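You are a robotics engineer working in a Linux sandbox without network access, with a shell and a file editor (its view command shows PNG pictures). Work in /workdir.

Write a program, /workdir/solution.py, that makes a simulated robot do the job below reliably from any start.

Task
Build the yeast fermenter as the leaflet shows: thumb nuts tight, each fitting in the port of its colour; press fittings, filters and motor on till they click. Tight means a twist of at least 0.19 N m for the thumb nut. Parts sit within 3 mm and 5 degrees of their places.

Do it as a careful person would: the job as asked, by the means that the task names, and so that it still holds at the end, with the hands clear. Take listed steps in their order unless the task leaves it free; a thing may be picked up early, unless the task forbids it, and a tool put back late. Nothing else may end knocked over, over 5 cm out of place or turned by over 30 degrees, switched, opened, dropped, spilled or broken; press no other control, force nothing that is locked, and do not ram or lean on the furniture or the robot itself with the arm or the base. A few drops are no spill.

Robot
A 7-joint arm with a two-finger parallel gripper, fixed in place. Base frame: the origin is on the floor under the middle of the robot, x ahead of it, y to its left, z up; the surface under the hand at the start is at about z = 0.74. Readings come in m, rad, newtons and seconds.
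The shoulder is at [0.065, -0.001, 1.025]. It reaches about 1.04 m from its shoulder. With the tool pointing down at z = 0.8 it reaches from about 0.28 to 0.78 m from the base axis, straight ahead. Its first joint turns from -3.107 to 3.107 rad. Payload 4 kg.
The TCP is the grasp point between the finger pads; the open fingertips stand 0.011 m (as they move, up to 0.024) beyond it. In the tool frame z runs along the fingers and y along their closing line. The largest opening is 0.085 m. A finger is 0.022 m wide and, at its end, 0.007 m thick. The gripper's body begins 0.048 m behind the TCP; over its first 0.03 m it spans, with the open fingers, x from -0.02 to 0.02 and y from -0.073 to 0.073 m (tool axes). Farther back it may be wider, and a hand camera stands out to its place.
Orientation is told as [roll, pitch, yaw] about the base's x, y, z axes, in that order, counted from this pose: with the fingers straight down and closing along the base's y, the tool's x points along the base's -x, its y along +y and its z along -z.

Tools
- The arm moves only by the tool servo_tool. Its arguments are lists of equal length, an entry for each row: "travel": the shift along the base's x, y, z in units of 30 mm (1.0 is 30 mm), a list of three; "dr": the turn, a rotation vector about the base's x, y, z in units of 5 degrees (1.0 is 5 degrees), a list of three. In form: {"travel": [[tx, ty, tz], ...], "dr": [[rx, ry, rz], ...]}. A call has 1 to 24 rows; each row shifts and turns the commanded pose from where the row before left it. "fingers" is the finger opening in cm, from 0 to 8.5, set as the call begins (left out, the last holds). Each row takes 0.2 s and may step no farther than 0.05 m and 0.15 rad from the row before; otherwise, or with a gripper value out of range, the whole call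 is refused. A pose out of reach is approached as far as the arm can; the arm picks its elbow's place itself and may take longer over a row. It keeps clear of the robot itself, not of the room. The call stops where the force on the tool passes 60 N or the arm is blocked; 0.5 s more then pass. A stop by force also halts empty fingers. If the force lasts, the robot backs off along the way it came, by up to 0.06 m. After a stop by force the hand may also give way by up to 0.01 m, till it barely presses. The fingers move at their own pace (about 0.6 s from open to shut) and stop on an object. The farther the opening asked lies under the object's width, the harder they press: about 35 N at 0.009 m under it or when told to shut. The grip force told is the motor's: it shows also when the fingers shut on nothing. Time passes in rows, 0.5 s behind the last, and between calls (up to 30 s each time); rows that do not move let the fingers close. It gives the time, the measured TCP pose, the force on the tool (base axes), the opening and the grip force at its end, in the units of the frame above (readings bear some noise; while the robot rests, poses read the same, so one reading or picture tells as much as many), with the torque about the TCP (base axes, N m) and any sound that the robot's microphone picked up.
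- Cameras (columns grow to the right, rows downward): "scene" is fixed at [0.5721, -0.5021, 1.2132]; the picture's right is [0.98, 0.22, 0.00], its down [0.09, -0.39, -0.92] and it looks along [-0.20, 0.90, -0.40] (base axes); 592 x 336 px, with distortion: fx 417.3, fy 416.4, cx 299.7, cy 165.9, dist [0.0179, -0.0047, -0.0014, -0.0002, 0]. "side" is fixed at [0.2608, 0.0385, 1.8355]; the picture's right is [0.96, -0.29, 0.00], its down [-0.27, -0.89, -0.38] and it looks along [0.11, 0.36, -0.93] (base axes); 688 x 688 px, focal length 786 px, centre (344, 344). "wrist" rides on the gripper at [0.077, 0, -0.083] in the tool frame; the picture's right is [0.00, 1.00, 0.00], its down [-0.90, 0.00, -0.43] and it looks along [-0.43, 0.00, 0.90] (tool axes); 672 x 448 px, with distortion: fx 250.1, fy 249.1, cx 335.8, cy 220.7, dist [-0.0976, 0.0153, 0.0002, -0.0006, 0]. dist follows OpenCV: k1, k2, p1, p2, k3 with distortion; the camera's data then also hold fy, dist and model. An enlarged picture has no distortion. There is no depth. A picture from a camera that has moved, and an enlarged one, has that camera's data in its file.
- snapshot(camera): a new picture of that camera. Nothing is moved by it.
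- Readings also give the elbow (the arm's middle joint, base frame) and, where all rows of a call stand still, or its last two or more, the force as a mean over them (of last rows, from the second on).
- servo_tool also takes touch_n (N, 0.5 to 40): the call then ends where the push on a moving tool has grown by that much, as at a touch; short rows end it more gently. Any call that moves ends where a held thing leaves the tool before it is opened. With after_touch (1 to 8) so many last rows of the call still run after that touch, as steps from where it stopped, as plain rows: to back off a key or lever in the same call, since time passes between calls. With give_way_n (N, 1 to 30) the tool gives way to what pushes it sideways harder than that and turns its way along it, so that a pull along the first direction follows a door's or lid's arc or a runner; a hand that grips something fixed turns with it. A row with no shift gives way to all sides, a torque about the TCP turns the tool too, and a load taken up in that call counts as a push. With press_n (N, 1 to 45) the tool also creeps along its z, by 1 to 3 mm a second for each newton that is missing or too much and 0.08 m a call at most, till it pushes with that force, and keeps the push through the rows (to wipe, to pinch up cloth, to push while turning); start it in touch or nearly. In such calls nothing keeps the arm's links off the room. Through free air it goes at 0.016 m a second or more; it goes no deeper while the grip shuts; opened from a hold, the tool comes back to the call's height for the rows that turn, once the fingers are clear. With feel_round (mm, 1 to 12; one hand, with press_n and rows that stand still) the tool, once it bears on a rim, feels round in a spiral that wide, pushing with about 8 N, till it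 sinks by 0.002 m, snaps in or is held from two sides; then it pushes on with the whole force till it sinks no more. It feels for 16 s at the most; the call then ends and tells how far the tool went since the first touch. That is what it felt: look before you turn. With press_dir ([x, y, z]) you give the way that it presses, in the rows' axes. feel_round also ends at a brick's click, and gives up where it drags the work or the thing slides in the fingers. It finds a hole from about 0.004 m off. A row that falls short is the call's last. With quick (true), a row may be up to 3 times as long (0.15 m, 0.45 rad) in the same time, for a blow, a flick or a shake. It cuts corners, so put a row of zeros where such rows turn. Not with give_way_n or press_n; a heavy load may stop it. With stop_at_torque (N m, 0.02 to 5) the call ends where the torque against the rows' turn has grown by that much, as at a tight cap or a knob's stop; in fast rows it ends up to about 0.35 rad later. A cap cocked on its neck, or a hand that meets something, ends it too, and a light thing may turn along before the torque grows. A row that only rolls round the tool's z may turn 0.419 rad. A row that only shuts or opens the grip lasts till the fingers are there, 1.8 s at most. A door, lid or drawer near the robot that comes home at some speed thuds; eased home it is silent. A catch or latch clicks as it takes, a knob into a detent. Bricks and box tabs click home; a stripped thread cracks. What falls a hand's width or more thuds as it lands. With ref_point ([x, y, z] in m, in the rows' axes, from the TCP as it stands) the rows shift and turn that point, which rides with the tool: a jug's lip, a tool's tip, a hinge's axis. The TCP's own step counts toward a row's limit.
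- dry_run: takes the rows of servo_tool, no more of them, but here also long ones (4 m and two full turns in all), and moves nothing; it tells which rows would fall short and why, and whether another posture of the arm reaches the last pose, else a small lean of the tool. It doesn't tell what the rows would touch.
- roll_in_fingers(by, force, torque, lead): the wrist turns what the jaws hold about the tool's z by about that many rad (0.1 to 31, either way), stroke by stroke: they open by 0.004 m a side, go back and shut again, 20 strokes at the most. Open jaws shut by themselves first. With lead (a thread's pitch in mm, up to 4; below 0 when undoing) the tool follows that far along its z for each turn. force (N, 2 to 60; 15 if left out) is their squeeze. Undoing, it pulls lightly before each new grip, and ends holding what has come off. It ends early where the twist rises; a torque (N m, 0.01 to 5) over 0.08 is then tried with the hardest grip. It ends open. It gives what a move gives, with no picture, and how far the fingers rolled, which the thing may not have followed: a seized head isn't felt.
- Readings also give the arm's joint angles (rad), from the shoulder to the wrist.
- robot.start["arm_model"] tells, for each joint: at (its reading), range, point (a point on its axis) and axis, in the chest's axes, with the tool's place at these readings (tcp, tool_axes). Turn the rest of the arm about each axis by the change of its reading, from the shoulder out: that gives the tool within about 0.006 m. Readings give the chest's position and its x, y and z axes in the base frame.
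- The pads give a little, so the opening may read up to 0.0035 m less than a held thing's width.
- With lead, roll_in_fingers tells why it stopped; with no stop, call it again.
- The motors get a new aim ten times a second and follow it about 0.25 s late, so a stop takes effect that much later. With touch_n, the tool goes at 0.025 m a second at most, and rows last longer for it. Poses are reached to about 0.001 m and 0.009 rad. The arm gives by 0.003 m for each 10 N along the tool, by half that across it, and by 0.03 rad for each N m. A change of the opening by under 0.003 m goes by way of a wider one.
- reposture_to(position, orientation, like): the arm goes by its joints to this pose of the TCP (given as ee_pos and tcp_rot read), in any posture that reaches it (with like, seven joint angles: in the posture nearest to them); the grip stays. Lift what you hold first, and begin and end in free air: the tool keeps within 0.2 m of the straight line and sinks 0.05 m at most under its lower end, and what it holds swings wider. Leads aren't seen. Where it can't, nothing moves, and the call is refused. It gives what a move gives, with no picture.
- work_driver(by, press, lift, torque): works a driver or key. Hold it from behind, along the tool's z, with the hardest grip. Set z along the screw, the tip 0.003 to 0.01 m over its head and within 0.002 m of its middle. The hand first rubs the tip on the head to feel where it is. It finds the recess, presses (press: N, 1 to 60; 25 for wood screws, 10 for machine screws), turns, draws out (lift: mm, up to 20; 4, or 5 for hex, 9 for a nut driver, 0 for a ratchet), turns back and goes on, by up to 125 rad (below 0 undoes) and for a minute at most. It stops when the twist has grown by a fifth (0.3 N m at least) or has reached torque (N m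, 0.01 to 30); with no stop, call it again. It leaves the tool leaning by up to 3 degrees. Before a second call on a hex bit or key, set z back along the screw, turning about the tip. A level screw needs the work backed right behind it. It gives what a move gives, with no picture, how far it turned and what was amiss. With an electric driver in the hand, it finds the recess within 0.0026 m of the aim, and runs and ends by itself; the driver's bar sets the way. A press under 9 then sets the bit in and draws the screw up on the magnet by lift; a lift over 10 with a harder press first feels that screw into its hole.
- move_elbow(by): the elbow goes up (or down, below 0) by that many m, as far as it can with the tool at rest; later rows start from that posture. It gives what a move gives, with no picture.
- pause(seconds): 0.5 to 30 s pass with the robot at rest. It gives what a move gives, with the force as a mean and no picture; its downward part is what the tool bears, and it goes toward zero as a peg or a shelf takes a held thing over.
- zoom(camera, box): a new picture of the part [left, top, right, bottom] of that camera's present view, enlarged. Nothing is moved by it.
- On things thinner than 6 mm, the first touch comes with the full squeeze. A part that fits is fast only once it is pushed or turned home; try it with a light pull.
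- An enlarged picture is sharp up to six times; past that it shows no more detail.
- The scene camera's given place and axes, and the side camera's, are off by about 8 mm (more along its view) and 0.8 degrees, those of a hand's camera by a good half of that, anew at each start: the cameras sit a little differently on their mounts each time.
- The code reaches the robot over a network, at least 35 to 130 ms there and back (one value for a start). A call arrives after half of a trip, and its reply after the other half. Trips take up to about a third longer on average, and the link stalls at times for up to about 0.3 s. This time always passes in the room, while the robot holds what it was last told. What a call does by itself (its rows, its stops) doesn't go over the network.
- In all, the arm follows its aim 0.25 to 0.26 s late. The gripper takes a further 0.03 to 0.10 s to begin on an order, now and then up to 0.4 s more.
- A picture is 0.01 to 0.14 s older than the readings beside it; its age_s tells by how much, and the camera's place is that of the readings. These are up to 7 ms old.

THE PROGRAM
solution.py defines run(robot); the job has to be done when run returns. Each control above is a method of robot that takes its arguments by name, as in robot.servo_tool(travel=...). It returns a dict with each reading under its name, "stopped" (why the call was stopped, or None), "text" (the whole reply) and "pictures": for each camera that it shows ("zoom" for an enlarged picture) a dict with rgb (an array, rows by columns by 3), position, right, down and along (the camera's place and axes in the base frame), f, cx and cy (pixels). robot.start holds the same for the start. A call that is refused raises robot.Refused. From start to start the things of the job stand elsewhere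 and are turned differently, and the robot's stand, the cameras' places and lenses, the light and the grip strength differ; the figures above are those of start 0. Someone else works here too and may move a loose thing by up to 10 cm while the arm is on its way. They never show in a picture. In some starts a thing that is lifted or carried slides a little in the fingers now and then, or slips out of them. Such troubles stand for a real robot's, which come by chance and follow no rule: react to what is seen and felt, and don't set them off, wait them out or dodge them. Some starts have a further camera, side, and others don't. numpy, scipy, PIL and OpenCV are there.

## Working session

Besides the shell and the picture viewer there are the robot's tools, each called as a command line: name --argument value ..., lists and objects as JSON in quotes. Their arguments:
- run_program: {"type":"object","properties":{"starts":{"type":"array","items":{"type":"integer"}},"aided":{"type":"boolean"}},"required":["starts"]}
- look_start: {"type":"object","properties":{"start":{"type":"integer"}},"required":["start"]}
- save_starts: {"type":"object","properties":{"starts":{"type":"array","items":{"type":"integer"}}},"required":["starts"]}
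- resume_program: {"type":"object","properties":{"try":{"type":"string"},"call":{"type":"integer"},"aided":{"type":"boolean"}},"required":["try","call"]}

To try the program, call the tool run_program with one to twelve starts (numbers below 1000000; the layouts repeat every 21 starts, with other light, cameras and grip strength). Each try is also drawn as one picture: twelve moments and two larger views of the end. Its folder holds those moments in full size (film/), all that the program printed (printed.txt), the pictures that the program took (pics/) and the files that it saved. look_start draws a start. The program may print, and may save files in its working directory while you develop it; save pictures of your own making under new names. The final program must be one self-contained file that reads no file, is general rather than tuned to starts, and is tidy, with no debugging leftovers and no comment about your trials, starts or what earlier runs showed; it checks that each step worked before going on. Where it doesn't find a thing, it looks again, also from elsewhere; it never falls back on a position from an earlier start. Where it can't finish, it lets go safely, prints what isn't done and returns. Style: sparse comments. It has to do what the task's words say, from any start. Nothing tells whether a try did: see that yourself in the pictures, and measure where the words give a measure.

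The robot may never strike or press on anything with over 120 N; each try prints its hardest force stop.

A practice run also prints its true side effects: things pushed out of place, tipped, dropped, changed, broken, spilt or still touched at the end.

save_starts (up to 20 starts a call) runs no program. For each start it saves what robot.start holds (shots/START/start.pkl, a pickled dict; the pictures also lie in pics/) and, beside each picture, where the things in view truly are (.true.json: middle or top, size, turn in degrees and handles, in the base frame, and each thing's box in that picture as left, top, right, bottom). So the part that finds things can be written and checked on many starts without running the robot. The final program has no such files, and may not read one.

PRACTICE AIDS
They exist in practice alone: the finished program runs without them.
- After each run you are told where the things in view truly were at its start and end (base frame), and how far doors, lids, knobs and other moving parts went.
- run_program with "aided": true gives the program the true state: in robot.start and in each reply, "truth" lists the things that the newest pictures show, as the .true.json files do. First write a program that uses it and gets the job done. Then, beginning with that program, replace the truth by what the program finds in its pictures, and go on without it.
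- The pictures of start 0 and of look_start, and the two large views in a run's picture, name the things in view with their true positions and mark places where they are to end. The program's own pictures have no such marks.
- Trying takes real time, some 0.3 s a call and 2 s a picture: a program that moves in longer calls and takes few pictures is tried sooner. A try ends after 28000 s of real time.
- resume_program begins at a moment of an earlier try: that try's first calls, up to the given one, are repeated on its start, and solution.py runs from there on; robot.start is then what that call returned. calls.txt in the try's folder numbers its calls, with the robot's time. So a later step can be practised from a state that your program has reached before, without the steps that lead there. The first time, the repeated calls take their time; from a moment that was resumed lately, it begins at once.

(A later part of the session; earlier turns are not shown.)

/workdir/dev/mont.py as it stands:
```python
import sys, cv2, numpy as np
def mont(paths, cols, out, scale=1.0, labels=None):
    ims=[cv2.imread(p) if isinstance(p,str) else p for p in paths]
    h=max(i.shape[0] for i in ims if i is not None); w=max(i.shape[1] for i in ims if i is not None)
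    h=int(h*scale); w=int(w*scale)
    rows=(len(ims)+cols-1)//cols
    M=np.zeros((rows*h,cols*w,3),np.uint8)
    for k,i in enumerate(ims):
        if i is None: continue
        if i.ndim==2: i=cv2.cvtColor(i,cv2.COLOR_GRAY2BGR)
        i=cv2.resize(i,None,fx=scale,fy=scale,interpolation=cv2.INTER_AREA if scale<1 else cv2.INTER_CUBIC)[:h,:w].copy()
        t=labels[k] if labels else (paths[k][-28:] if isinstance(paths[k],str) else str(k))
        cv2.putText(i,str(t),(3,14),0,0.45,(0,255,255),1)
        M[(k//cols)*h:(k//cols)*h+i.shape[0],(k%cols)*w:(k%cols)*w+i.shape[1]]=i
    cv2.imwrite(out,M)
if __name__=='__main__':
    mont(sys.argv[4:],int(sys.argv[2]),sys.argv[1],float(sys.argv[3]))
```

View /workdir/dev/m1.png

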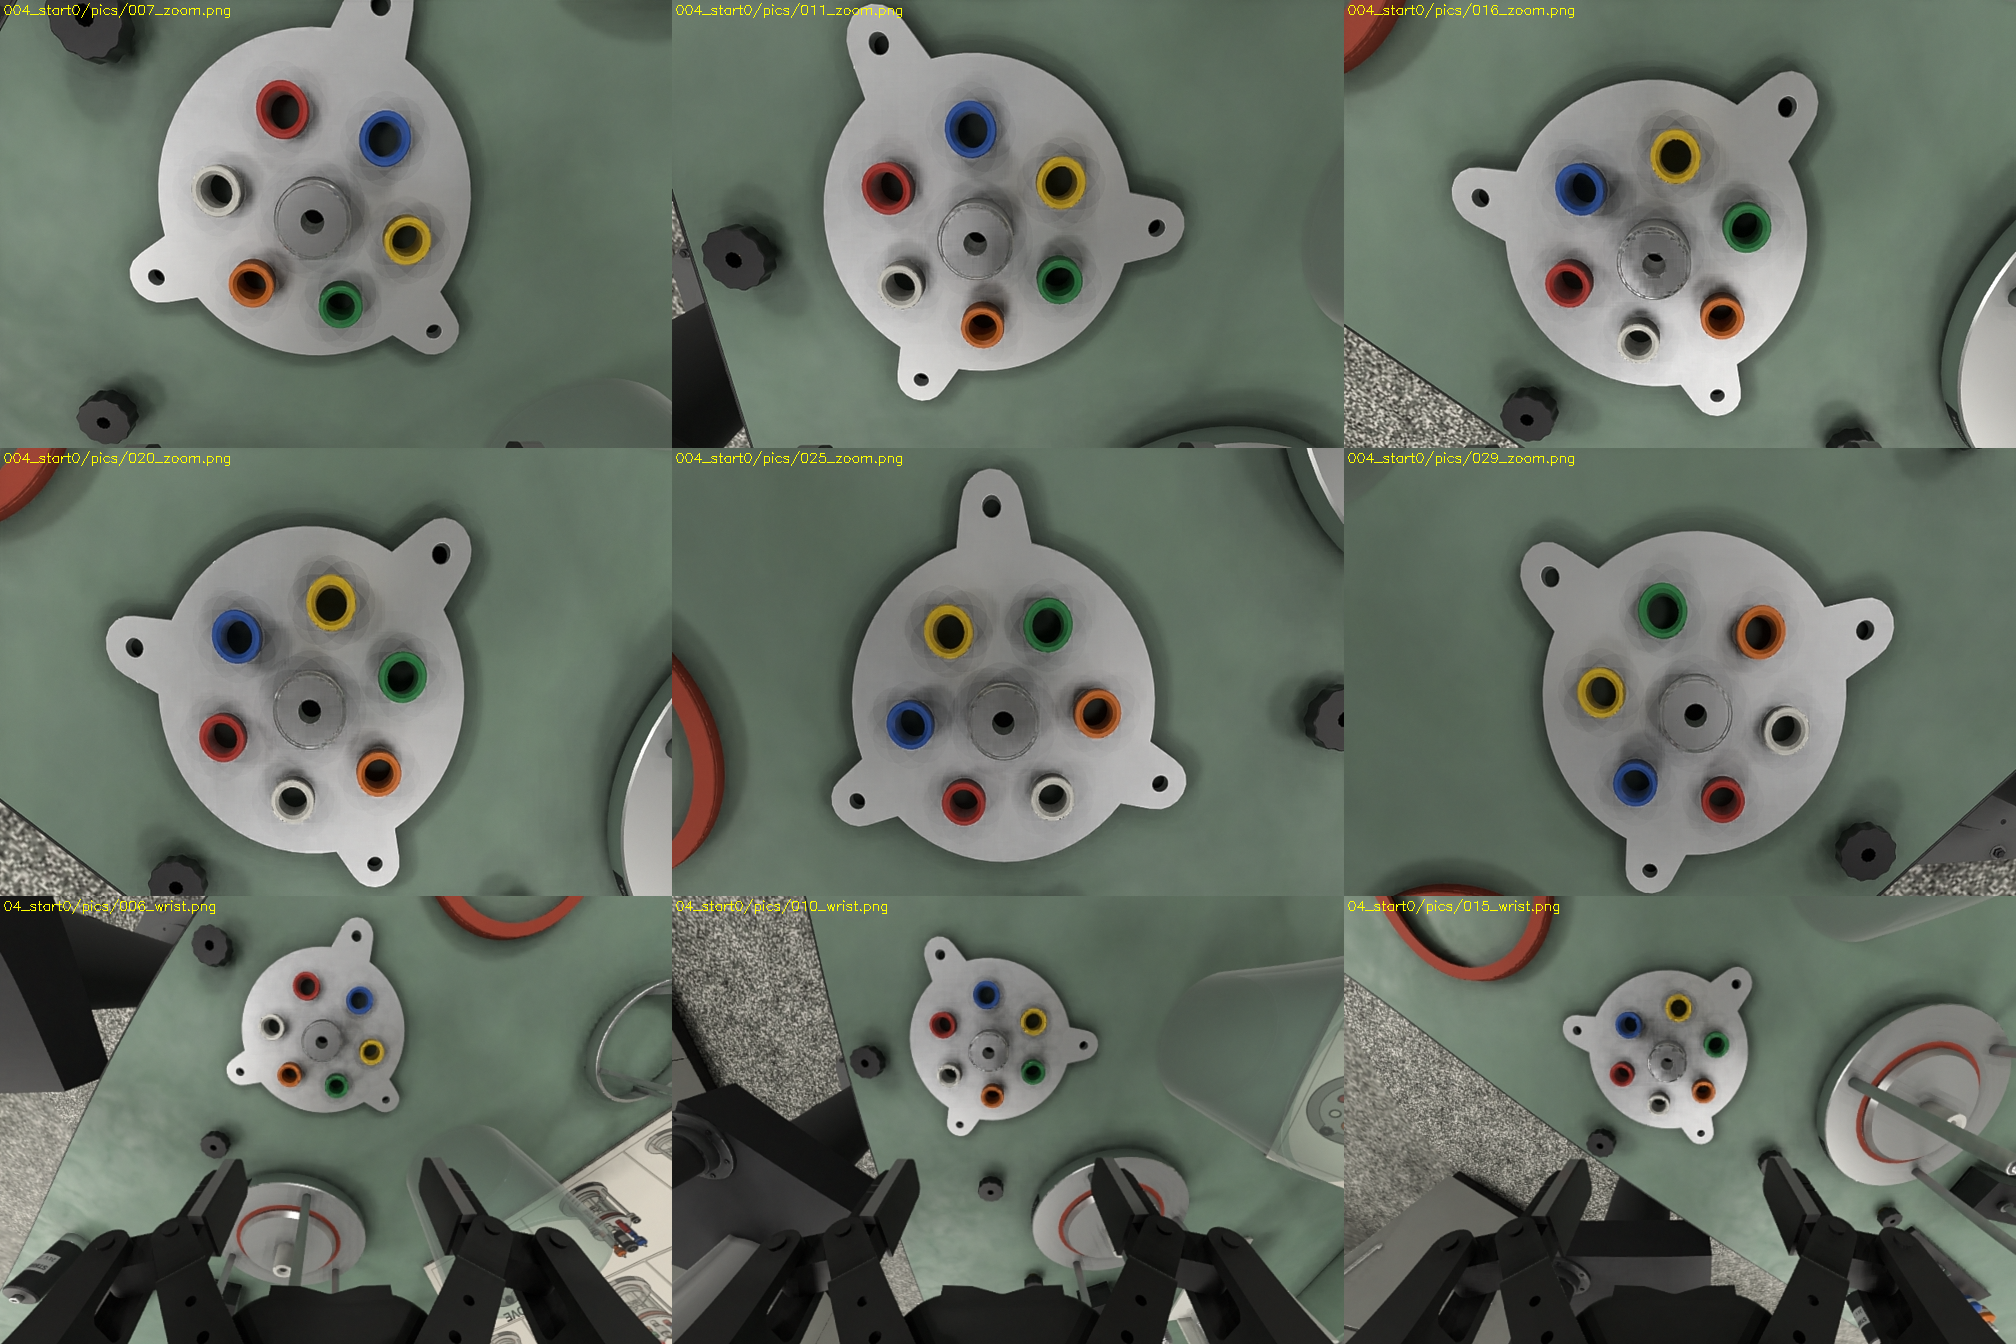

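```bash
cd /workdir; python3 dev/mont.py dev/m1.png 4 0.75 $(for i in 1 2 3 4 5 6 7 8 9 10 11 12 13 14 15 16; do echo shots/$i/pics/000_wrist.png; done); python3 - <<'E'
import pickle,numpy as np,cv2
for s in range(0,40):
    st=pickle.load(open(f'shots/{s}/start.pkl','rb'))
    im=st['pictures']['wrist']['rgb'].astype(np.float32)
    hsv=cv2.cvtColor(im.astype(np.uint8),cv2.COLOR_RGB2HSV)
    m=(hsv[...,0]>40)&(hsv[...,0]<90)&(hsv[...,1]>30)&(hsv[...,2]>50)
    m=cv2.erode(m.astype(np.uint8),np.ones((9,9)))>0
    hp=im-cv2.GaussianBlur(im,(0,0),1.5)
    print(s,np.median(im[m],0),hp[m].std(0).round(2),im[420:440,320:350].mean((0,1)).round())
E
```

```text
0 [ 99. 116. 100.] [0.86 0.89 0.87] [29. 29. 27.]
1 [ 90. 102.  83.] [0.85 0.84 0.83] [20. 19. 16.]
2 [74. 91. 84.] [0.84 0.86 0.86] [16. 18. 19.]
3 [86. 98. 79.] [0.81 0.8  0.79] [31. 29. 25.]
4 [ 85. 102.  84.] [1.11 1.16 1.1 ] [28. 28. 25.]
5 [ 93. 110.  99.] [1.04 1.04 1.04] [22. 22. 21.]
6 [82. 96. 86.] [0.81 0.82 0.82] [24. 23. 23.]
7 [ 97. 107.  90.] [0.97 0.96 0.94] [31. 29. 26.]
8 [ 86. 106.  98.] [1.   1.03 1.02] [19. 21. 22.]
9 [114. 136. 117.] [0.92 0.94 0.92] [26. 26. 24.]
10 [110. 122.  96.] [1.19 1.21 1.15] [210. 193. 165.]
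11 [ 94. 107.  89.] [0.95 0.98 0.94] [23. 22. 19.]
12 [72. 83. 71.] [0.78 0.77 0.77] [65. 64. 61.]
13 [ 90. 105.  90.] [0.89 0.91 0.89] [26. 26. 24.]
14 [ 93. 112. 100.] [0.85 0.86 0.85] [18. 19. 18.]
15 [ 99. 114.  98.] [0.99 1.01 0.99] [24. 24. 22.]
16 [ 94. 115. 107.] [0.88 0.92 0.9 ] [27. 30. 31.]
17 [ 92. 107.  92.] [0.95 0.96 0.94] [22. 22. 22.]
18 [79. 92. 79.] [0.81 0.8  0.8 ] [16. 16. 15.]
19 [87. 98. 83.] [0.86 0.82 0.83] [22. 21. 19.]
20 [ 90. 106.  94.] [0.94 0.96 0.94] [35. 39. 36.]
21 [64. 81. 74.] [0.75 0.76 0.76] [62. 66. 68.]
22 [77. 90. 77.] [0.86 0.85 0.84] [73. 72. 68.]
23 [74. 89. 81.] [0.79 0.77 0.78] [16. 17. 16.]
24 [ 86. 100.  87.] [0.87 0.9  0.87] [25. 25. 24.]
25 [26. 70. 45.] [0.64 0.8  0.9 ] [17. 17. 20.]
26 [ 92. 115. 106.] [0.92 0.94 0.93] [77. 82. 83.]
27 [78. 93. 79.] [0.74 0.76 0.75] [22. 22. 21.]
28 [ 95. 109.  93.] [0.92 0.9  0.89] [25. 24. 22.]
29 [106. 124. 109.] [1.07 1.06 1.06] [24. 25. 23.]
30 [101. 119. 110.] [0.95 0.97 0.96] [22. 22. 23.]
31 [104. 123. 114.] [0.94 0.95 0.95] [21. 21. 22.]
32 [79. 97. 91.] [0.83 0.84 0.83] [52. 58. 55.]
33 [120. 144. 128.] [1.05 1.06 1.05] [28. 29. 28.]
34 [71. 83. 74.] [0.76 0.76 0.76] [19. 18. 18.]
35 [81. 95. 86.] [0.79 0.78 0.79] [19. 19. 19.]
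36 [129. 156. 134.] [1.21 1.24 1.21] [28. 28. 26.]
37 [ 87. 106.  98.] [0.93 0.96 0.95] [28. 30. 31.]
38 [ 94. 110.  97.] [0.91 0.94 0.92] [28. 28. 28.]
39 [ 92. 106.  88.] [0.83 0.82 0.81] [16. 16. 13.]
```

View /workdir/dev/m1.png

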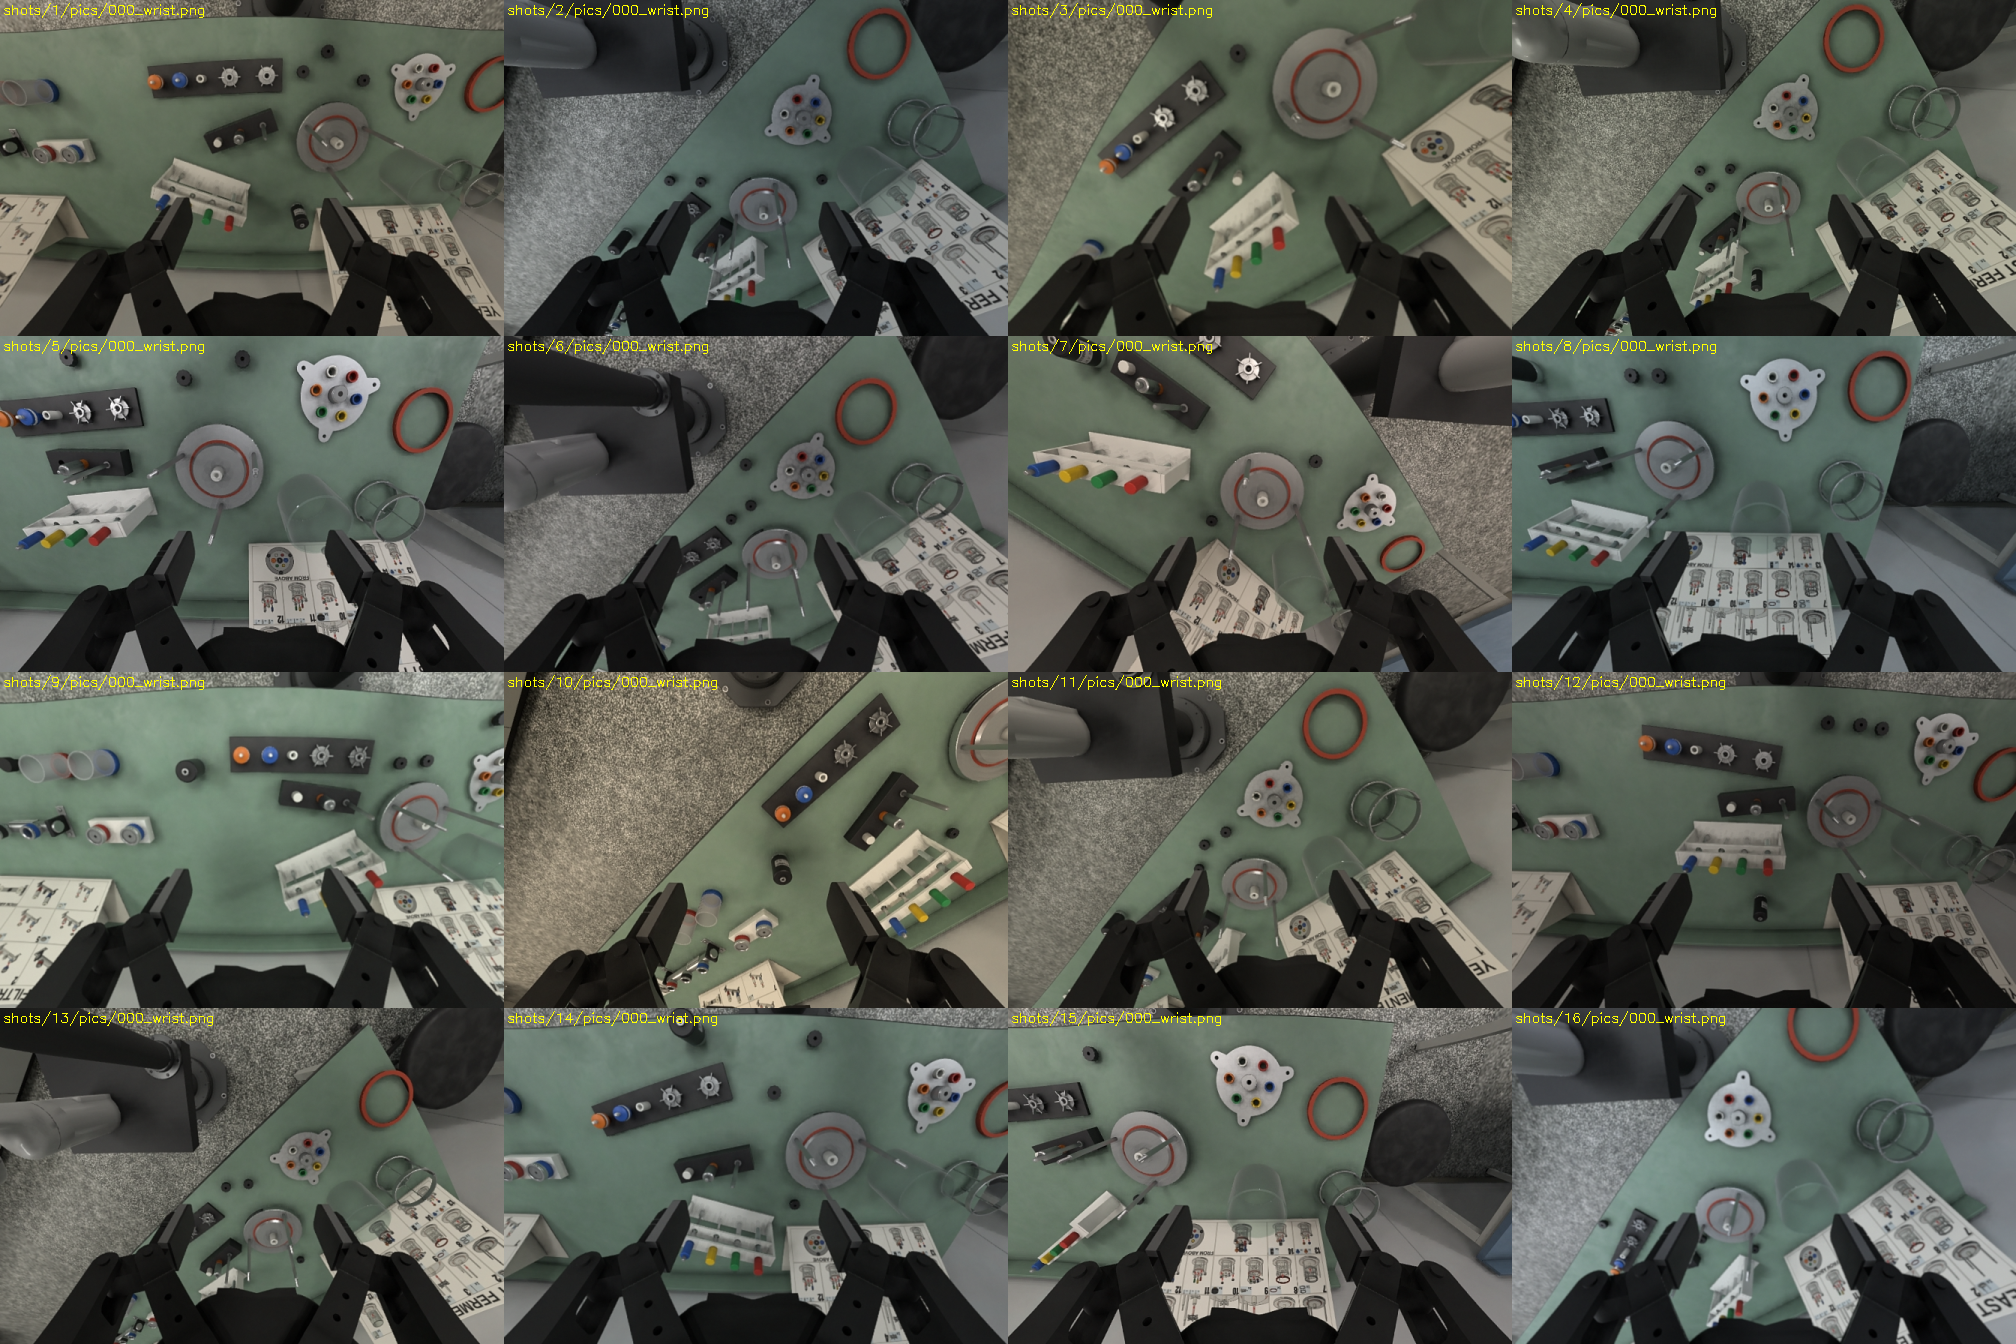

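```bash
cd /workdir; cat > dev/exp_base.py <<'E'
import numpy as np, pickle, time
from scipy.spatial.transform import Rotation as Rot
np.set_printoptions(precision=4,suppress=True,linewidth=200)
R0=np.diag([-1.,1,-1])
def rot(r): return Rot.from_euler('xyz',r['tcp_rot']).as_matrix()@R0
def want(yaw,pitch=0): return Rot.from_euler('z',yaw).as_matrix()@Rot.from_euler('y',pitch).as_matrix()@R0
class X:
    def __init__(s,robot):
        s.robot=robot; s.r=robot.start; s.log=[]; s.cam=robot.start['pictures']['wrist']
    def go(s,p,R,quiet=False,**k):
        while True:
            r=s.r; d=np.array(p)-r['ee_pos']; w=Rot.from_matrix(R@rot(r).T).as_rotvec()
            n=int(max(1,np.ceil(np.linalg.norm(d)/0.045),np.ceil(np.linalg.norm(w)/0.14)))
            t=time.time(); m=min(n,24)
            r=s.r=s.robot.servo_tool(travel=[list(d/n/0.03)]*m,dr=[list(w/n/np.radians(5))]*m,**k)
            if m==n: break
        if not quiet: print('go',np.array(p),'err',(np.array(r['ee_pos'])-p)*1000,Rot.from_matrix(rot(r)@R.T).as_rotvec(),r['stopped'],r['time_s'],r['joint angles'],round(time.time()-t,2))
        return r
    def step(s,d,w=(0,0,0),n=1,**k):
        t=time.time()
        r=s.r=s.robot.servo_tool(travel=[list(np.array(d)/30/n)]*n,dr=[list(np.array(w)/np.radians(5)/n)]*n,**k)
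        print('step',d,w,np.array(r['ee_pos'])*1000,r['tcp_rot'],r['stopped'],r['time_s'],r['force'],r['grip_width'],round(time.time()-t,2))
        return r
    def shot(s,tag):
        p=s.robot.snapshot(camera='wrist')['pictures']['wrist']
        s.log.append((tag,{k:v for k,v in s.r.items() if k!='pictures'},p)); return p
    def zoom(s,tag,P,half):
        R=rot(s.r); C=np.array(s.r['ee_pos'])+R@[0.0768,0,-0.0839]
        al=R@[-0.4302,0,0.9027]; dn=R@[-0.9027,0,-0.4302]; rt=R[:,1]
        d=np.array(P)-C; z=d@al; x=d@rt/z; y=d@dn/z
        r2=x*x+y*y; k=1-0.0976*r2+0.0153*r2*r2
        u=335.8+250*x*k; v=220.7+249*y*k; h=max(half*250/z,38)
        box=[max(0,int(u-h*1.5)),max(0,int(v-h)),min(672,int(u+h*1.5)),min(448,int(v+h))]
        q=s.robot.zoom(camera='wrist',box=box)['pictures']['zoom']
        s.log.append((tag,{k:v for k,v in s.r.items() if k!='pictures'},q)); return q
    def save(s): pickle.dump(s.log,open('log.pkl','wb'))
E
cat dev/exp_base.py - > solution.py <<'E'
def run(robot):
    x=X(robot)
    x.go([0.25,0.40,1.02],want(-1.2))
    for i in range(3): x.step([0,0,0])
    for d in ([0.3,0,0],)*3+([-0.3,0,0],)*3+([0,0,-1],)*3+([0,1,0],)*2+([0,-1,0],)*2: x.step(d)
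    for w in ([0.003,0,0],)*4+([-0.003,0,0],)*4+([0,0,0.003],)*3: x.step([0,0,0],w)
    for o in (8.5,5,2.5,1.0,0):
        x.step([0,0,0],fingers=o); x.zoom('fing%g'%o,np.array(x.r['ee_pos'])+[0,0,0.0],0.04)
        x.log.append(('scene%g'%o,dict(x.r),robot.zoom(camera='scene',box=[200,10,310,100])['pictures']['zoom']))
    def view(tag,P,half,yaw,h,ang,safe=0.99):
        # camera h above P, seeing it ang from vertical; tool pitched so that P lies 12 deg off the tool axis
        pitch=-(ang-0.2)
        R=want(yaw,pitch); u=-want(yaw)[:,0]
        C=np.array(P)+[0,0,h]-u*h*np.tan(ang)
        p=C-R@[0.0768,0,-0.0839]
        x.go([*x.r['ee_pos'][:2],max(safe,x.r['ee_pos'][2])],rot(x.r),quiet=True)
        x.go([*p[:2],max(safe,p[2])],R,quiet=True)
        if p[2]<safe: x.go(p,R)
        x.zoom(tag,P,half)
    B=[0.365,0.467,0.78]
    view('base',B,0.11,-0.7,0.27,0.05)
    view('base',[B[0],B[1],0.83],0.12,0.4,0.17,0.85)
    x.zoom('bush',B,0.035)
    view('base',[B[0],B[1],0.83],0.12,-2.4,0.22,0.6)
    x.zoom('bush',B,0.035)
    view('plate',[0.129,0.486,0.755],0.06,-2.4,0.13,0.9)
    view('nut',[0.218,0.37,0.748],0.02,-2.4,0.1,0.9)
    view('nut',[0.218,0.37,0.748],0.02,-1.4,0.15,0.0)
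    view('gasket',[-0.019,0.613,0.746],0.075,-0.7,0.18,0.0)
    view('gasket',[-0.019,0.613,0.746],0.06,-0.7,0.12,0.9)
    view('cage',[0.12,0.773,0.80],0.075,0.2,0.17,0.8)
    view('cage',[0.12,0.773,0.80],0.075,0.2,0.27,0.1)
    view('glass',[0.264,0.624,0.80],0.085,0.2,0.28,0.0)
    view('glass',[0.264,0.624,0.80],0.085,0.2,0.24,0.6)
    x.save()
    x.go([0.3,0.35,1.03],want(-0.7))
    x.go([0.4,0.25,1.03],want(-1.7))
    view('block',[0.549,0.294,0.81],0.08,-1.9,0.25,0.05)
    view('block',[0.549,0.294,0.81],0.08,-1.9,0.2,0.7)
    view('rack',[0.624,0.441,0.85],0.09,-0.8,0.17,0.05)
    view('rack',[0.624,0.441,0.83],0.09,0.1,0.17,0.8)
    view('imp',[0.44,0.197,0.755],0.03,-0.8,0.16,0.0)
    view('imp',[0.44,0.197,0.755],0.03,-0.8,0.13,0.8)
    view('spacer',[0.548,0.108,0.762],0.03,-0.8,0.16,0.0)
    view('filt',[0.587,0.076,0.77],0.05,-1.3,0.16,0.0)
    view('filt',[0.587,0.076,0.77],0.05,-1.3,0.13,0.9)
    view('motor',[0.40,0.10,0.78],0.06,-1.3,0.2,0.0)
    view('motor',[0.40,0.10,0.78],0.06,-1.3,0.17,0.8)
    x.save()
E
python3 - <<'E'
import json,numpy as np
c=json.load(open('/workdir/start0/pics/000_side.json'))
def bp(u,v,z):
    d=np.array(c['along'])+np.array(c['right'])*(u-344)/c['f']+np.array(c['down'])*(v-344)/c['f']
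    return np.array(c['position'])+d*(z-c['position'][2])/d[2]
print('nut',bp(247.5,436,0.757),'base',bp(322,371,0.765),'motor',bp(432,580,0.815),'filt',bp(570,559,0.785),bp(611,577,0.785))
E
```

```text
nut [0.21667015 0.3659372  0.757     ] base [0.34423197 0.42682999 0.765     ] motor [0.3946477 0.101774  0.815    ] filt [0.57886116 0.07682335 0.785     ] [0.62059446 0.04074631 0.785     ]
```

```bash
cd /workdir; sed -i 's/B=\[0.365,0.467,0.78\]/B=[0.346,0.431,0.78]/; s/\[0.587,0.076,0.77\]/[0.60,0.063,0.77]/g' solution.py
```

```text
(no output)
```

run_program --starts '[0]'

```text
start 0: the program ran to its end; ended at 137 s after 137 calls; force stops 0; side effects: none; picture: runs/005_start0/film.png
truly, at the start (base frame, m): stirrer shaft middle [0.497, 0.311, 0.811], turned -17.0 degrees; impeller middle [0.44, 0.197, 0.755], turned -40.0 degrees; impeller middle [0.502, 0.146, 0.755], turned -40.0 degrees; spacer sleeve middle [0.548, 0.108, 0.762], turned -40.0 degrees; glass cylinder middle [0.264, 0.624, 0.8], turned 78.0 degrees; baffle cage middle [0.12, 0.773, 0.79], turned -152.0 degrees; rim gasket middle [-0.019, 0.613, 0.746], turned 8.0 degrees; head plate middle [0.129, 0.486, 0.754], turned -45.0 degrees; thumb nut middle [0.381, 0.279, 0.748], turned 121.0 degrees; thumb nut middle [0.218, 0.37, 0.748], turned -42.0 degrees; thumb nut middle [0.052, 0.401, 0.748], turned -41.0 degrees; acidity probe middle [0.57, 0.494, 0.829], turned -44.0 degrees; oxygen probe middle [0.606, 0.459, 0.829], turned -44.0 degrees; temperature probe middle [0.642, 0.424, 0.829], turned -44.0 degrees; sparger tube middle [0.677, 0.389, 0.829], turned -44.0 degrees; condenser middle [0.549, 0.294, 0.792], turned -17.0 degrees
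truly, at the end (base frame, m): stirrer shaft middle [0.497, 0.311, 0.811], turned -17.0 degrees; impeller middle [0.44, 0.197, 0.755], turned -40.0 degrees; impeller middle [0.502, 0.146, 0.755], turned -40.0 degrees; spacer sleeve middle [0.548, 0.108, 0.762], turned -40.0 degrees; glass cylinder middle [0.264, 0.624, 0.8], turned 78.0 degrees; baffle cage middle [0.12, 0.773, 0.79], turned -152.0 degrees; rim gasket middle [-0.019, 0.613, 0.746], turned 8.0 degrees; head plate middle [0.129, 0.486, 0.754], turned -45.0 degrees; thumb nut middle [0.381, 0.279, 0.748], turned 121.0 degrees; thumb nut middle [0.218, 0.37, 0.748], turned -42.0 degrees; thumb nut middle [0.052, 0.401, 0.748], turned -41.0 degrees; acidity probe middle [0.57, 0.494, 0.829], turned -44.0 degrees; oxygen probe middle [0.606, 0.459, 0.829], turned -44.0 degrees; temperature probe middle [0.642, 0.424, 0.829], turned -44.0 degrees; sparger tube middle [0.677, 0.389, 0.829], turned -44.0 degrees; condenser middle [0.549, 0.294, 0.792], turned -17.0 degrees
 [-0.0484  0.6378  0.8513] err [ 31.7923 -27.5568 134.7943] [0.2587 0.3051 0.0029] None 69.5 [1.765, 1.129, -0.225, 0.206, 0.408, 2.046, 0.702] 2.04
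go [0.057  0.7602 0.9441] err [ -71.702  -148.2297   45.0811] [ 0.0758  0.3005 -0.8743] None 72.0 [1.778, 1.136, -0.059, 0.171, 0.269, 2.061, 0.75] 0.83
go [0.1601 0.7811 0.9789] err [-150.9337 -148.9355   10.0481] [-0.0776 -0.3441 -0.7553] None 74.8 [1.742, 1.155, 0.185, 0.105, 0.019, 2.047, 0.932] 1.42
go [0.3214 0.6356 0.9825] err [-68.8326   0.0578   7.4854] [-0.0141 -0.1014 -0.164 ] None 78.9 [1.236, 1.176, -0.012, 0.031, -0.08, 1.993, 1.902] 1.16
go [0.3  0.35 1.03] err [1.2 0.3 0.1] [ 0.0048  0.0025 -0.002 ] None 84.1 [1.276, 0.304, 0.428, 1.569, -0.134, 1.295, 1.611] 2.52
go [0.4  0.25 1.03] err [-1.5 -0.2  0.5] [-0.0013  0.0052 -0.002 ] None 86.3 [1.127, 0.325, 0.682, 1.581, -0.211, 1.316, 1.025] 2.91
go [0.5325 0.2458 0.9656] err [-0.148   0.1566  1.2347] [ 0.0028 -0.001   0.003 ] None 89.4 [0.817, 0.572, 0.67, 1.454, -0.513, 1.182, 1.19] 0.76
go [0.5687 0.3516 0.9732] err [ -8.2675 -22.0687  16.0093] [ 0.1345 -0.0668  0.0007] None 93.2 [0.714, 1.098, 0.257, 0.269, 0.005, 2.054, 0.674] 0.9
go [0.6622 0.4016 0.9256] err [-36.5441 -26.8224  31.0347] [-0.1707 -0.0534 -0.3728] None 99.5 [0.604, 1.215, 0.759, 0.033, -0.74, 1.955, 1.389] 4.34
go [0.56   0.4346 0.9741] err [ 0.0581 -0.2828  0.4811] [ 0.0057  0.0015 -0.0091] None 104.7 [1.368, 0.731, 0.846, 1.414, -0.236, 0.703, 2.571] 0.8
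go [0.4808 0.155  0.8175] err [-0.0275 -0.1624 -0.0146] [-0.0048  0.0049  0.0004] None 109.4 [0.693, 0.78, 0.742, 1.733, -0.75, 1.079, 2.726] 2.33
go [0.4239 0.2136 0.8591] err [-1.3104 -0.3664 -0.9189] [-0.0055  0.0027 -0.004 ] None 114.1 [1.614, 0.829, 1.045, 1.957, -0.14, 0.686, 1.695] 1.45
go [0.5888 0.066  0.8245] err [ 0.5725 -0.8624  0.6854] [ 0.0006 -0.0021 -0.0034] None 118.7 [0.405, 0.925, 0.726, 1.354, -0.717, 1.283, 2.779] 1.48
go [0.6157 0.0065 0.8325] err [-0.0756 -2.4348 -0.1146] [-0.0019 -0.0046 -0.0048] None 123.0 [0.307, 0.941, 0.81, 1.344, -0.836, 1.297, 2.463] 1.34
go [0.5863 0.1122 0.8853] err [ 0.4507  0.0288 -0.8057] [-0.0032  0.0039 -0.0019] None 127.9 [1.122, 1.117, 1.199, 1.401, -0.323, 1.131, 1.71] 1.82
go [0.4157 0.0435 0.8825] err [ 1.7244 -0.5348 -1.8146] [-0.0039  0.003   0.0008] None 132.5 [0.663, 0.539, 1.002, 2.023, -0.717, 1.063, 2.574] 1.04
go [0.3828 0.1619 0.9241] err [ 0.0946 -1.5368  0.3811] [-0.0021  0.0037 -0.0018] None 136.6 [1.625, 0.805, 1.255, 1.852, -0.183, 1.117, 1.491] 0.92
```

```bash
cd /workdir; head -45 runs/005_start0/printed.txt; cat > dev/showlog.py <<'E'
import pickle,sys,cv2
sys.path.insert(0,'/workdir/dev')
from mont import mont
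L=pickle.load(open(sys.argv[1],'rb'))
a,b=int(sys.argv[3]),int(sys.argv[4])
S=list(enumerate(L))[a:b]
mont([cv2.cvtColor(l[2]['rgb'],cv2.COLOR_RGB2BGR) for i,l in S],3,sys.argv[2],1.0,[f'{i} {l[0]}' for i,l in S])
print(len(L))
E
python3 dev/showlog.py runs/005_start0/log.pkl dev/m1.png 0 12;python3 dev/showlog.py runs/005_start0/log.pkl dev/m2.png 12 24;python3 dev/showlog.py runs/005_start0/log.pkl dev/m3.png 24 36
```

```text
go [0.25 0.4  1.02] err [ 0.1 -0.6 -0.3] [ 0.0019  0.0007 -0.001 ] None 2.5 [1.276, 0.342, 0.215, 1.531, -0.077, 1.276, 0.892] 2.99
step [0, 0, 0] (0, 0, 0) [ 250.1  399.5 1019.4] [-0.002, 0.002, -1.199] None 3.3 [-0.6, -0.5, 0.5] 0.0851 1.08
step [0, 0, 0] (0, 0, 0) [ 250.1  399.5 1019.4] [-0.002, 0.002, -1.199] None 4.1 [0.3, 0.2, -0.3] 0.0851 1.2
step [0, 0, 0] (0, 0, 0) [ 250.1  399.5 1019.5] [-0.002, 0.002, -1.199] None 4.9 [0.2, -0.7, -1.6] 0.0851 1.09
step [0.3, 0, 0] (0, 0, 0) [ 250.1  399.5 1019.4] [-0.002, 0.002, -1.199] None 5.8 [0.0, -0.8, 0.6] 0.0851 0.92
step [0.3, 0, 0] (0, 0, 0) [ 250.1  399.5 1019.4] [-0.002, 0.002, -1.199] None 6.6 [0.2, -0.4, 0.3] 0.0851 1.63
step [0.3, 0, 0] (0, 0, 0) [ 251.3  399.7 1019.4] [-0.002, 0.002, -1.199] None 7.4 [-1.3, 0.5, -0.3] 0.0851 0.86
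step [-0.3, 0, 0] (0, 0, 0) [ 249.9  399.4 1019.1] [-0.002, 0.002, -1.199] None 8.2 [0.9, 0.6, -0.6] 0.0851 0.89
step [-0.3, 0, 0] (0, 0, 0) [ 250.1  399.4 1019.2] [-0.002, 0.002, -1.199] None 9.0 [-0.6, 0.6, -0.8] 0.0851 0.91
step [-0.3, 0, 0] (0, 0, 0) [ 250.1  399.4 1019.2] [-0.002, 0.002, -1.199] None 9.8 [-0.3, 0.3, -0.1] 0.0851 0.8
step [0, 0, -1] (0, 0, 0) [ 250.   399.4 1019.2] [-0.002, 0.002, -1.199] None 10.6 [0.5, 0.0, -0.1] 0.0851 0.83
step [0, 0, -1] (0, 0, 0) [ 250.4  399.8 1018.2] [-0.002, 0.002, -1.199] None 11.4 [-0.2, -0.6, -0.3] 0.0851 0.76
step [0, 0, -1] (0, 0, 0) [ 250.   399.6 1017.1] [-0.002, 0.002, -1.199] None 12.2 [0.2, -0.1, -0.4] 0.0851 1.37
step [0, 1, 0] (0, 0, 0) [ 249.9  400.6 1017.2] [-0.002, 0.002, -1.199] None 13.0 [-1.2, 0.1, 0.9] 0.0851 0.84
step [0, 1, 0] (0, 0, 0) [ 249.8  401.6 1016.8] [-0.002, 0.002, -1.199] None 13.8 [0.2, -0.4, -0.3] 0.0851 0.78
step [0, -1, 0] (0, 0, 0) [ 249.9  400.6 1016.8] [-0.002, 0.002, -1.199] None 14.6 [0.4, -0.1, 0.2] 0.0851 0.77
step [0, -1, 0] (0, 0, 0) [ 250.4  399.6 1017. ] [0.0, 0.002, -1.199] None 15.4 [0.8, 0.2, -0.7] 0.0851 0.72
step [0, 0, 0] [0.003, 0, 0] [ 250.3  399.6 1017. ] [-0.002, 0.002, -1.199] None 16.2 [0.2, -0.1, 0.4] 0.0851 0.8
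step [0, 0, 0] [0.003, 0, 0] [ 250.3  399.6 1017. ] [-0.002, 0.002, -1.199] None 17.1 [1.0, 0.2, 0.3] 0.0851 0.73
step [0, 0, 0] [0.003, 0, 0] [ 250.3  399.9 1017.1] [0.002, 0.01, -1.199] None 17.9 [0.0, -0.4, 0.1] 0.0851 1.38
step [0, 0, 0] [0.003, 0, 0] [ 250.2  399.8 1016.7] [0.0, 0.01, -1.199] None 18.7 [0.3, -0.2, -0.2] 0.0851 0.81
step [0, 0, 0] [-0.003, 0, 0] [ 250.2  399.8 1016.7] [0.0, 0.01, -1.199] None 19.5 [-0.3, 0.9, 0.7] 0.0851 0.79
step [0, 0, 0] [-0.003, 0, 0] [ 250.2  399.9 1016.8] [0.0, 0.01, -1.199] None 20.3 [0.2, -0.4, 1.5] 0.0851 0.78
step [0, 0, 0] [-0.003, 0, 0] [ 250.1  399.8 1016.6] [-0.002, 0.002, -1.199] None 21.1 [-0.1, -0.8, 0.2] 0.0851 0.74
step [0, 0, 0] [-0.003, 0, 0] [ 250.2  399.9 1016.7] [-0.002, 0.002, -1.199] None 21.9 [-0.8, 0.4, 0.4] 0.0851 0.69
step [0, 0, 0] [0, 0, 0.003] [ 250.2  399.9 1016.8] [-0.002, 0.002, -1.199] None 22.7 [0.1, -0.4, 1.1] 0.0851 0.64
step [0, 0, 0] [0, 0, 0.003] [ 250.2  399.9 1016.7] [-0.002, 0.002, -1.199] None 23.5 [0.8, 0.0, -0.3] 0.0851 1.28
step [0, 0, 0] [0, 0, 0.003] [ 250.2  399.9 1016.7] [-0.002, 0.002, -1.19] None 24.3 [-1.0, -0.2, -0.1] 0.0851 0.67
step [0, 0, 0] (0, 0, 0) [ 250.2  399.9 1016.7] [-0.002, 0.002, -1.19] None 25.1 [0.5, -0.1, 0.9] 0.0851 0.67
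step [0, 0, 0] (0, 0, 0) [ 250.2  399.9 1016.7] [-0.002, 0.002, -1.19] None 26.6 [0.2, 0.3, -0.1] 0.0498 0.89
step [0, 0, 0] (0, 0, 0) [ 250.2  399.9 1016.7] [-0.002, 0.002, -1.19] None 27.8 [-0.4, 0.0, -0.3] 0.0253 0.84
step [0, 0, 0] (0, 0, 0) [ 250.2  399.9 1016.7] [-0.002, 0.002, -1.19] None 29.0 [-0.8, -0.5, 0.1] 0.0102 0.83
step [0, 0, 0] (0, 0, 0) [ 250.2  399.9 1016.7] [-0.002, 0.002, -1.19] None 30.2 [-0.1, -0.3, 0.4] 0.0004 0.85
go [0.3842 0.3989 0.9556] err [ 0.2432  0.4391 -0.3653] [-0.0032 -0.0038 -0.002 ] None 33.5 [0.691, 0.572, -0.182, 1.393, -0.049, 1.187, 1.614] 0.81
go [0.2708 0.3992 0.9797] err [-0.7394 -0.0226 -0.1869] [-0.0045  0.0025 -0.0074] None 37.8 [1.244, 0.241, -0.25, 2.058, 0.974, 0.778, 1.36] 0.79
go [0.1666 0.5205 0.8703] err [-1.4298 -0.6694  0.0943] [-0.002   0.0022 -0.    ] None 46.7 [1.162, 1.223, -0.161, 0.557, -0.197, 1.983, -0.546] 1.57
go [0.2278 0.3789 0.8333] err [1.8472 1.1663 4.2943] [ 0.0185 -0.0156 -0.0025] None 51.3 [0.852, 0.997, -0.344, 1.232, 0.04, 1.58, -0.41] 2.03
go [0.228  0.3123 0.8005] err [-0.3602  0.6481 -0.5146] [-0.0033  0.0014 -0.0046] None 57.1 [0.607, 0.541, -0.461, 2.274, 0.403, 0.248, 0.36] 2.37
go [0.0258 0.5752 0.8285] err [-1.2203 -0.4484  0.3854] [-0.0034 -0.001   0.0024] None 63.4 [1.154, 0.901, -0.735, 1.463, 0.552, 0.857, 0.464] 2.48
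go [-0.0484  0.6378  0.8513] err [ 31.7923 -27.5568 134.7943] [0.2587 0.3051 0.0029] None 69.5 [1.765, 1.129, -0.225, 0.206, 0.408, 2.046, 0.702] 2.04
go [0.057  0.7602 0.9441] err [ -71.702  -148.2297   45.0811] [ 0.0758  0.3005 -0.8743] None 72.0 [1.778, 1.136, -0.059, 0.171, 0.269, 2.061, 0.75] 0.83
go [0.1601 0.7811 0.9789] err [-150.9337 -148.9355   10.0481] [-0.0776 -0.3441 -0.7553] None 74.8 [1.742, 1.155, 0.185, 0.105, 0.019, 2.047, 0.932] 1.42
go [0.3214 0.6356 0.9825] err [-68.8326   0.0578   7.4854] [-0.0141 -0.1014 -0.164 ] None 78.9 [1.236, 1.176, -0.012, 0.031, -0.08, 1.993, 1.902] 1.16
go [0.3  0.35 1.03] err [1.2 0.3 0.1] [ 0.0048  0.0025 -0.002 ] None 84.1 [1.276, 0.304, 0.428, 1.569, -0.134, 1.295, 1.611] 2.52
go [0.4  0.25 1.03] err [-1.5 -0.2  0.5] [-0.0013  0.0052 -0.002 ] None 86.3 [1.127, 0.325, 0.682, 1.581, -0.211, 1.316, 1.025] 2.91
35
35
35
```

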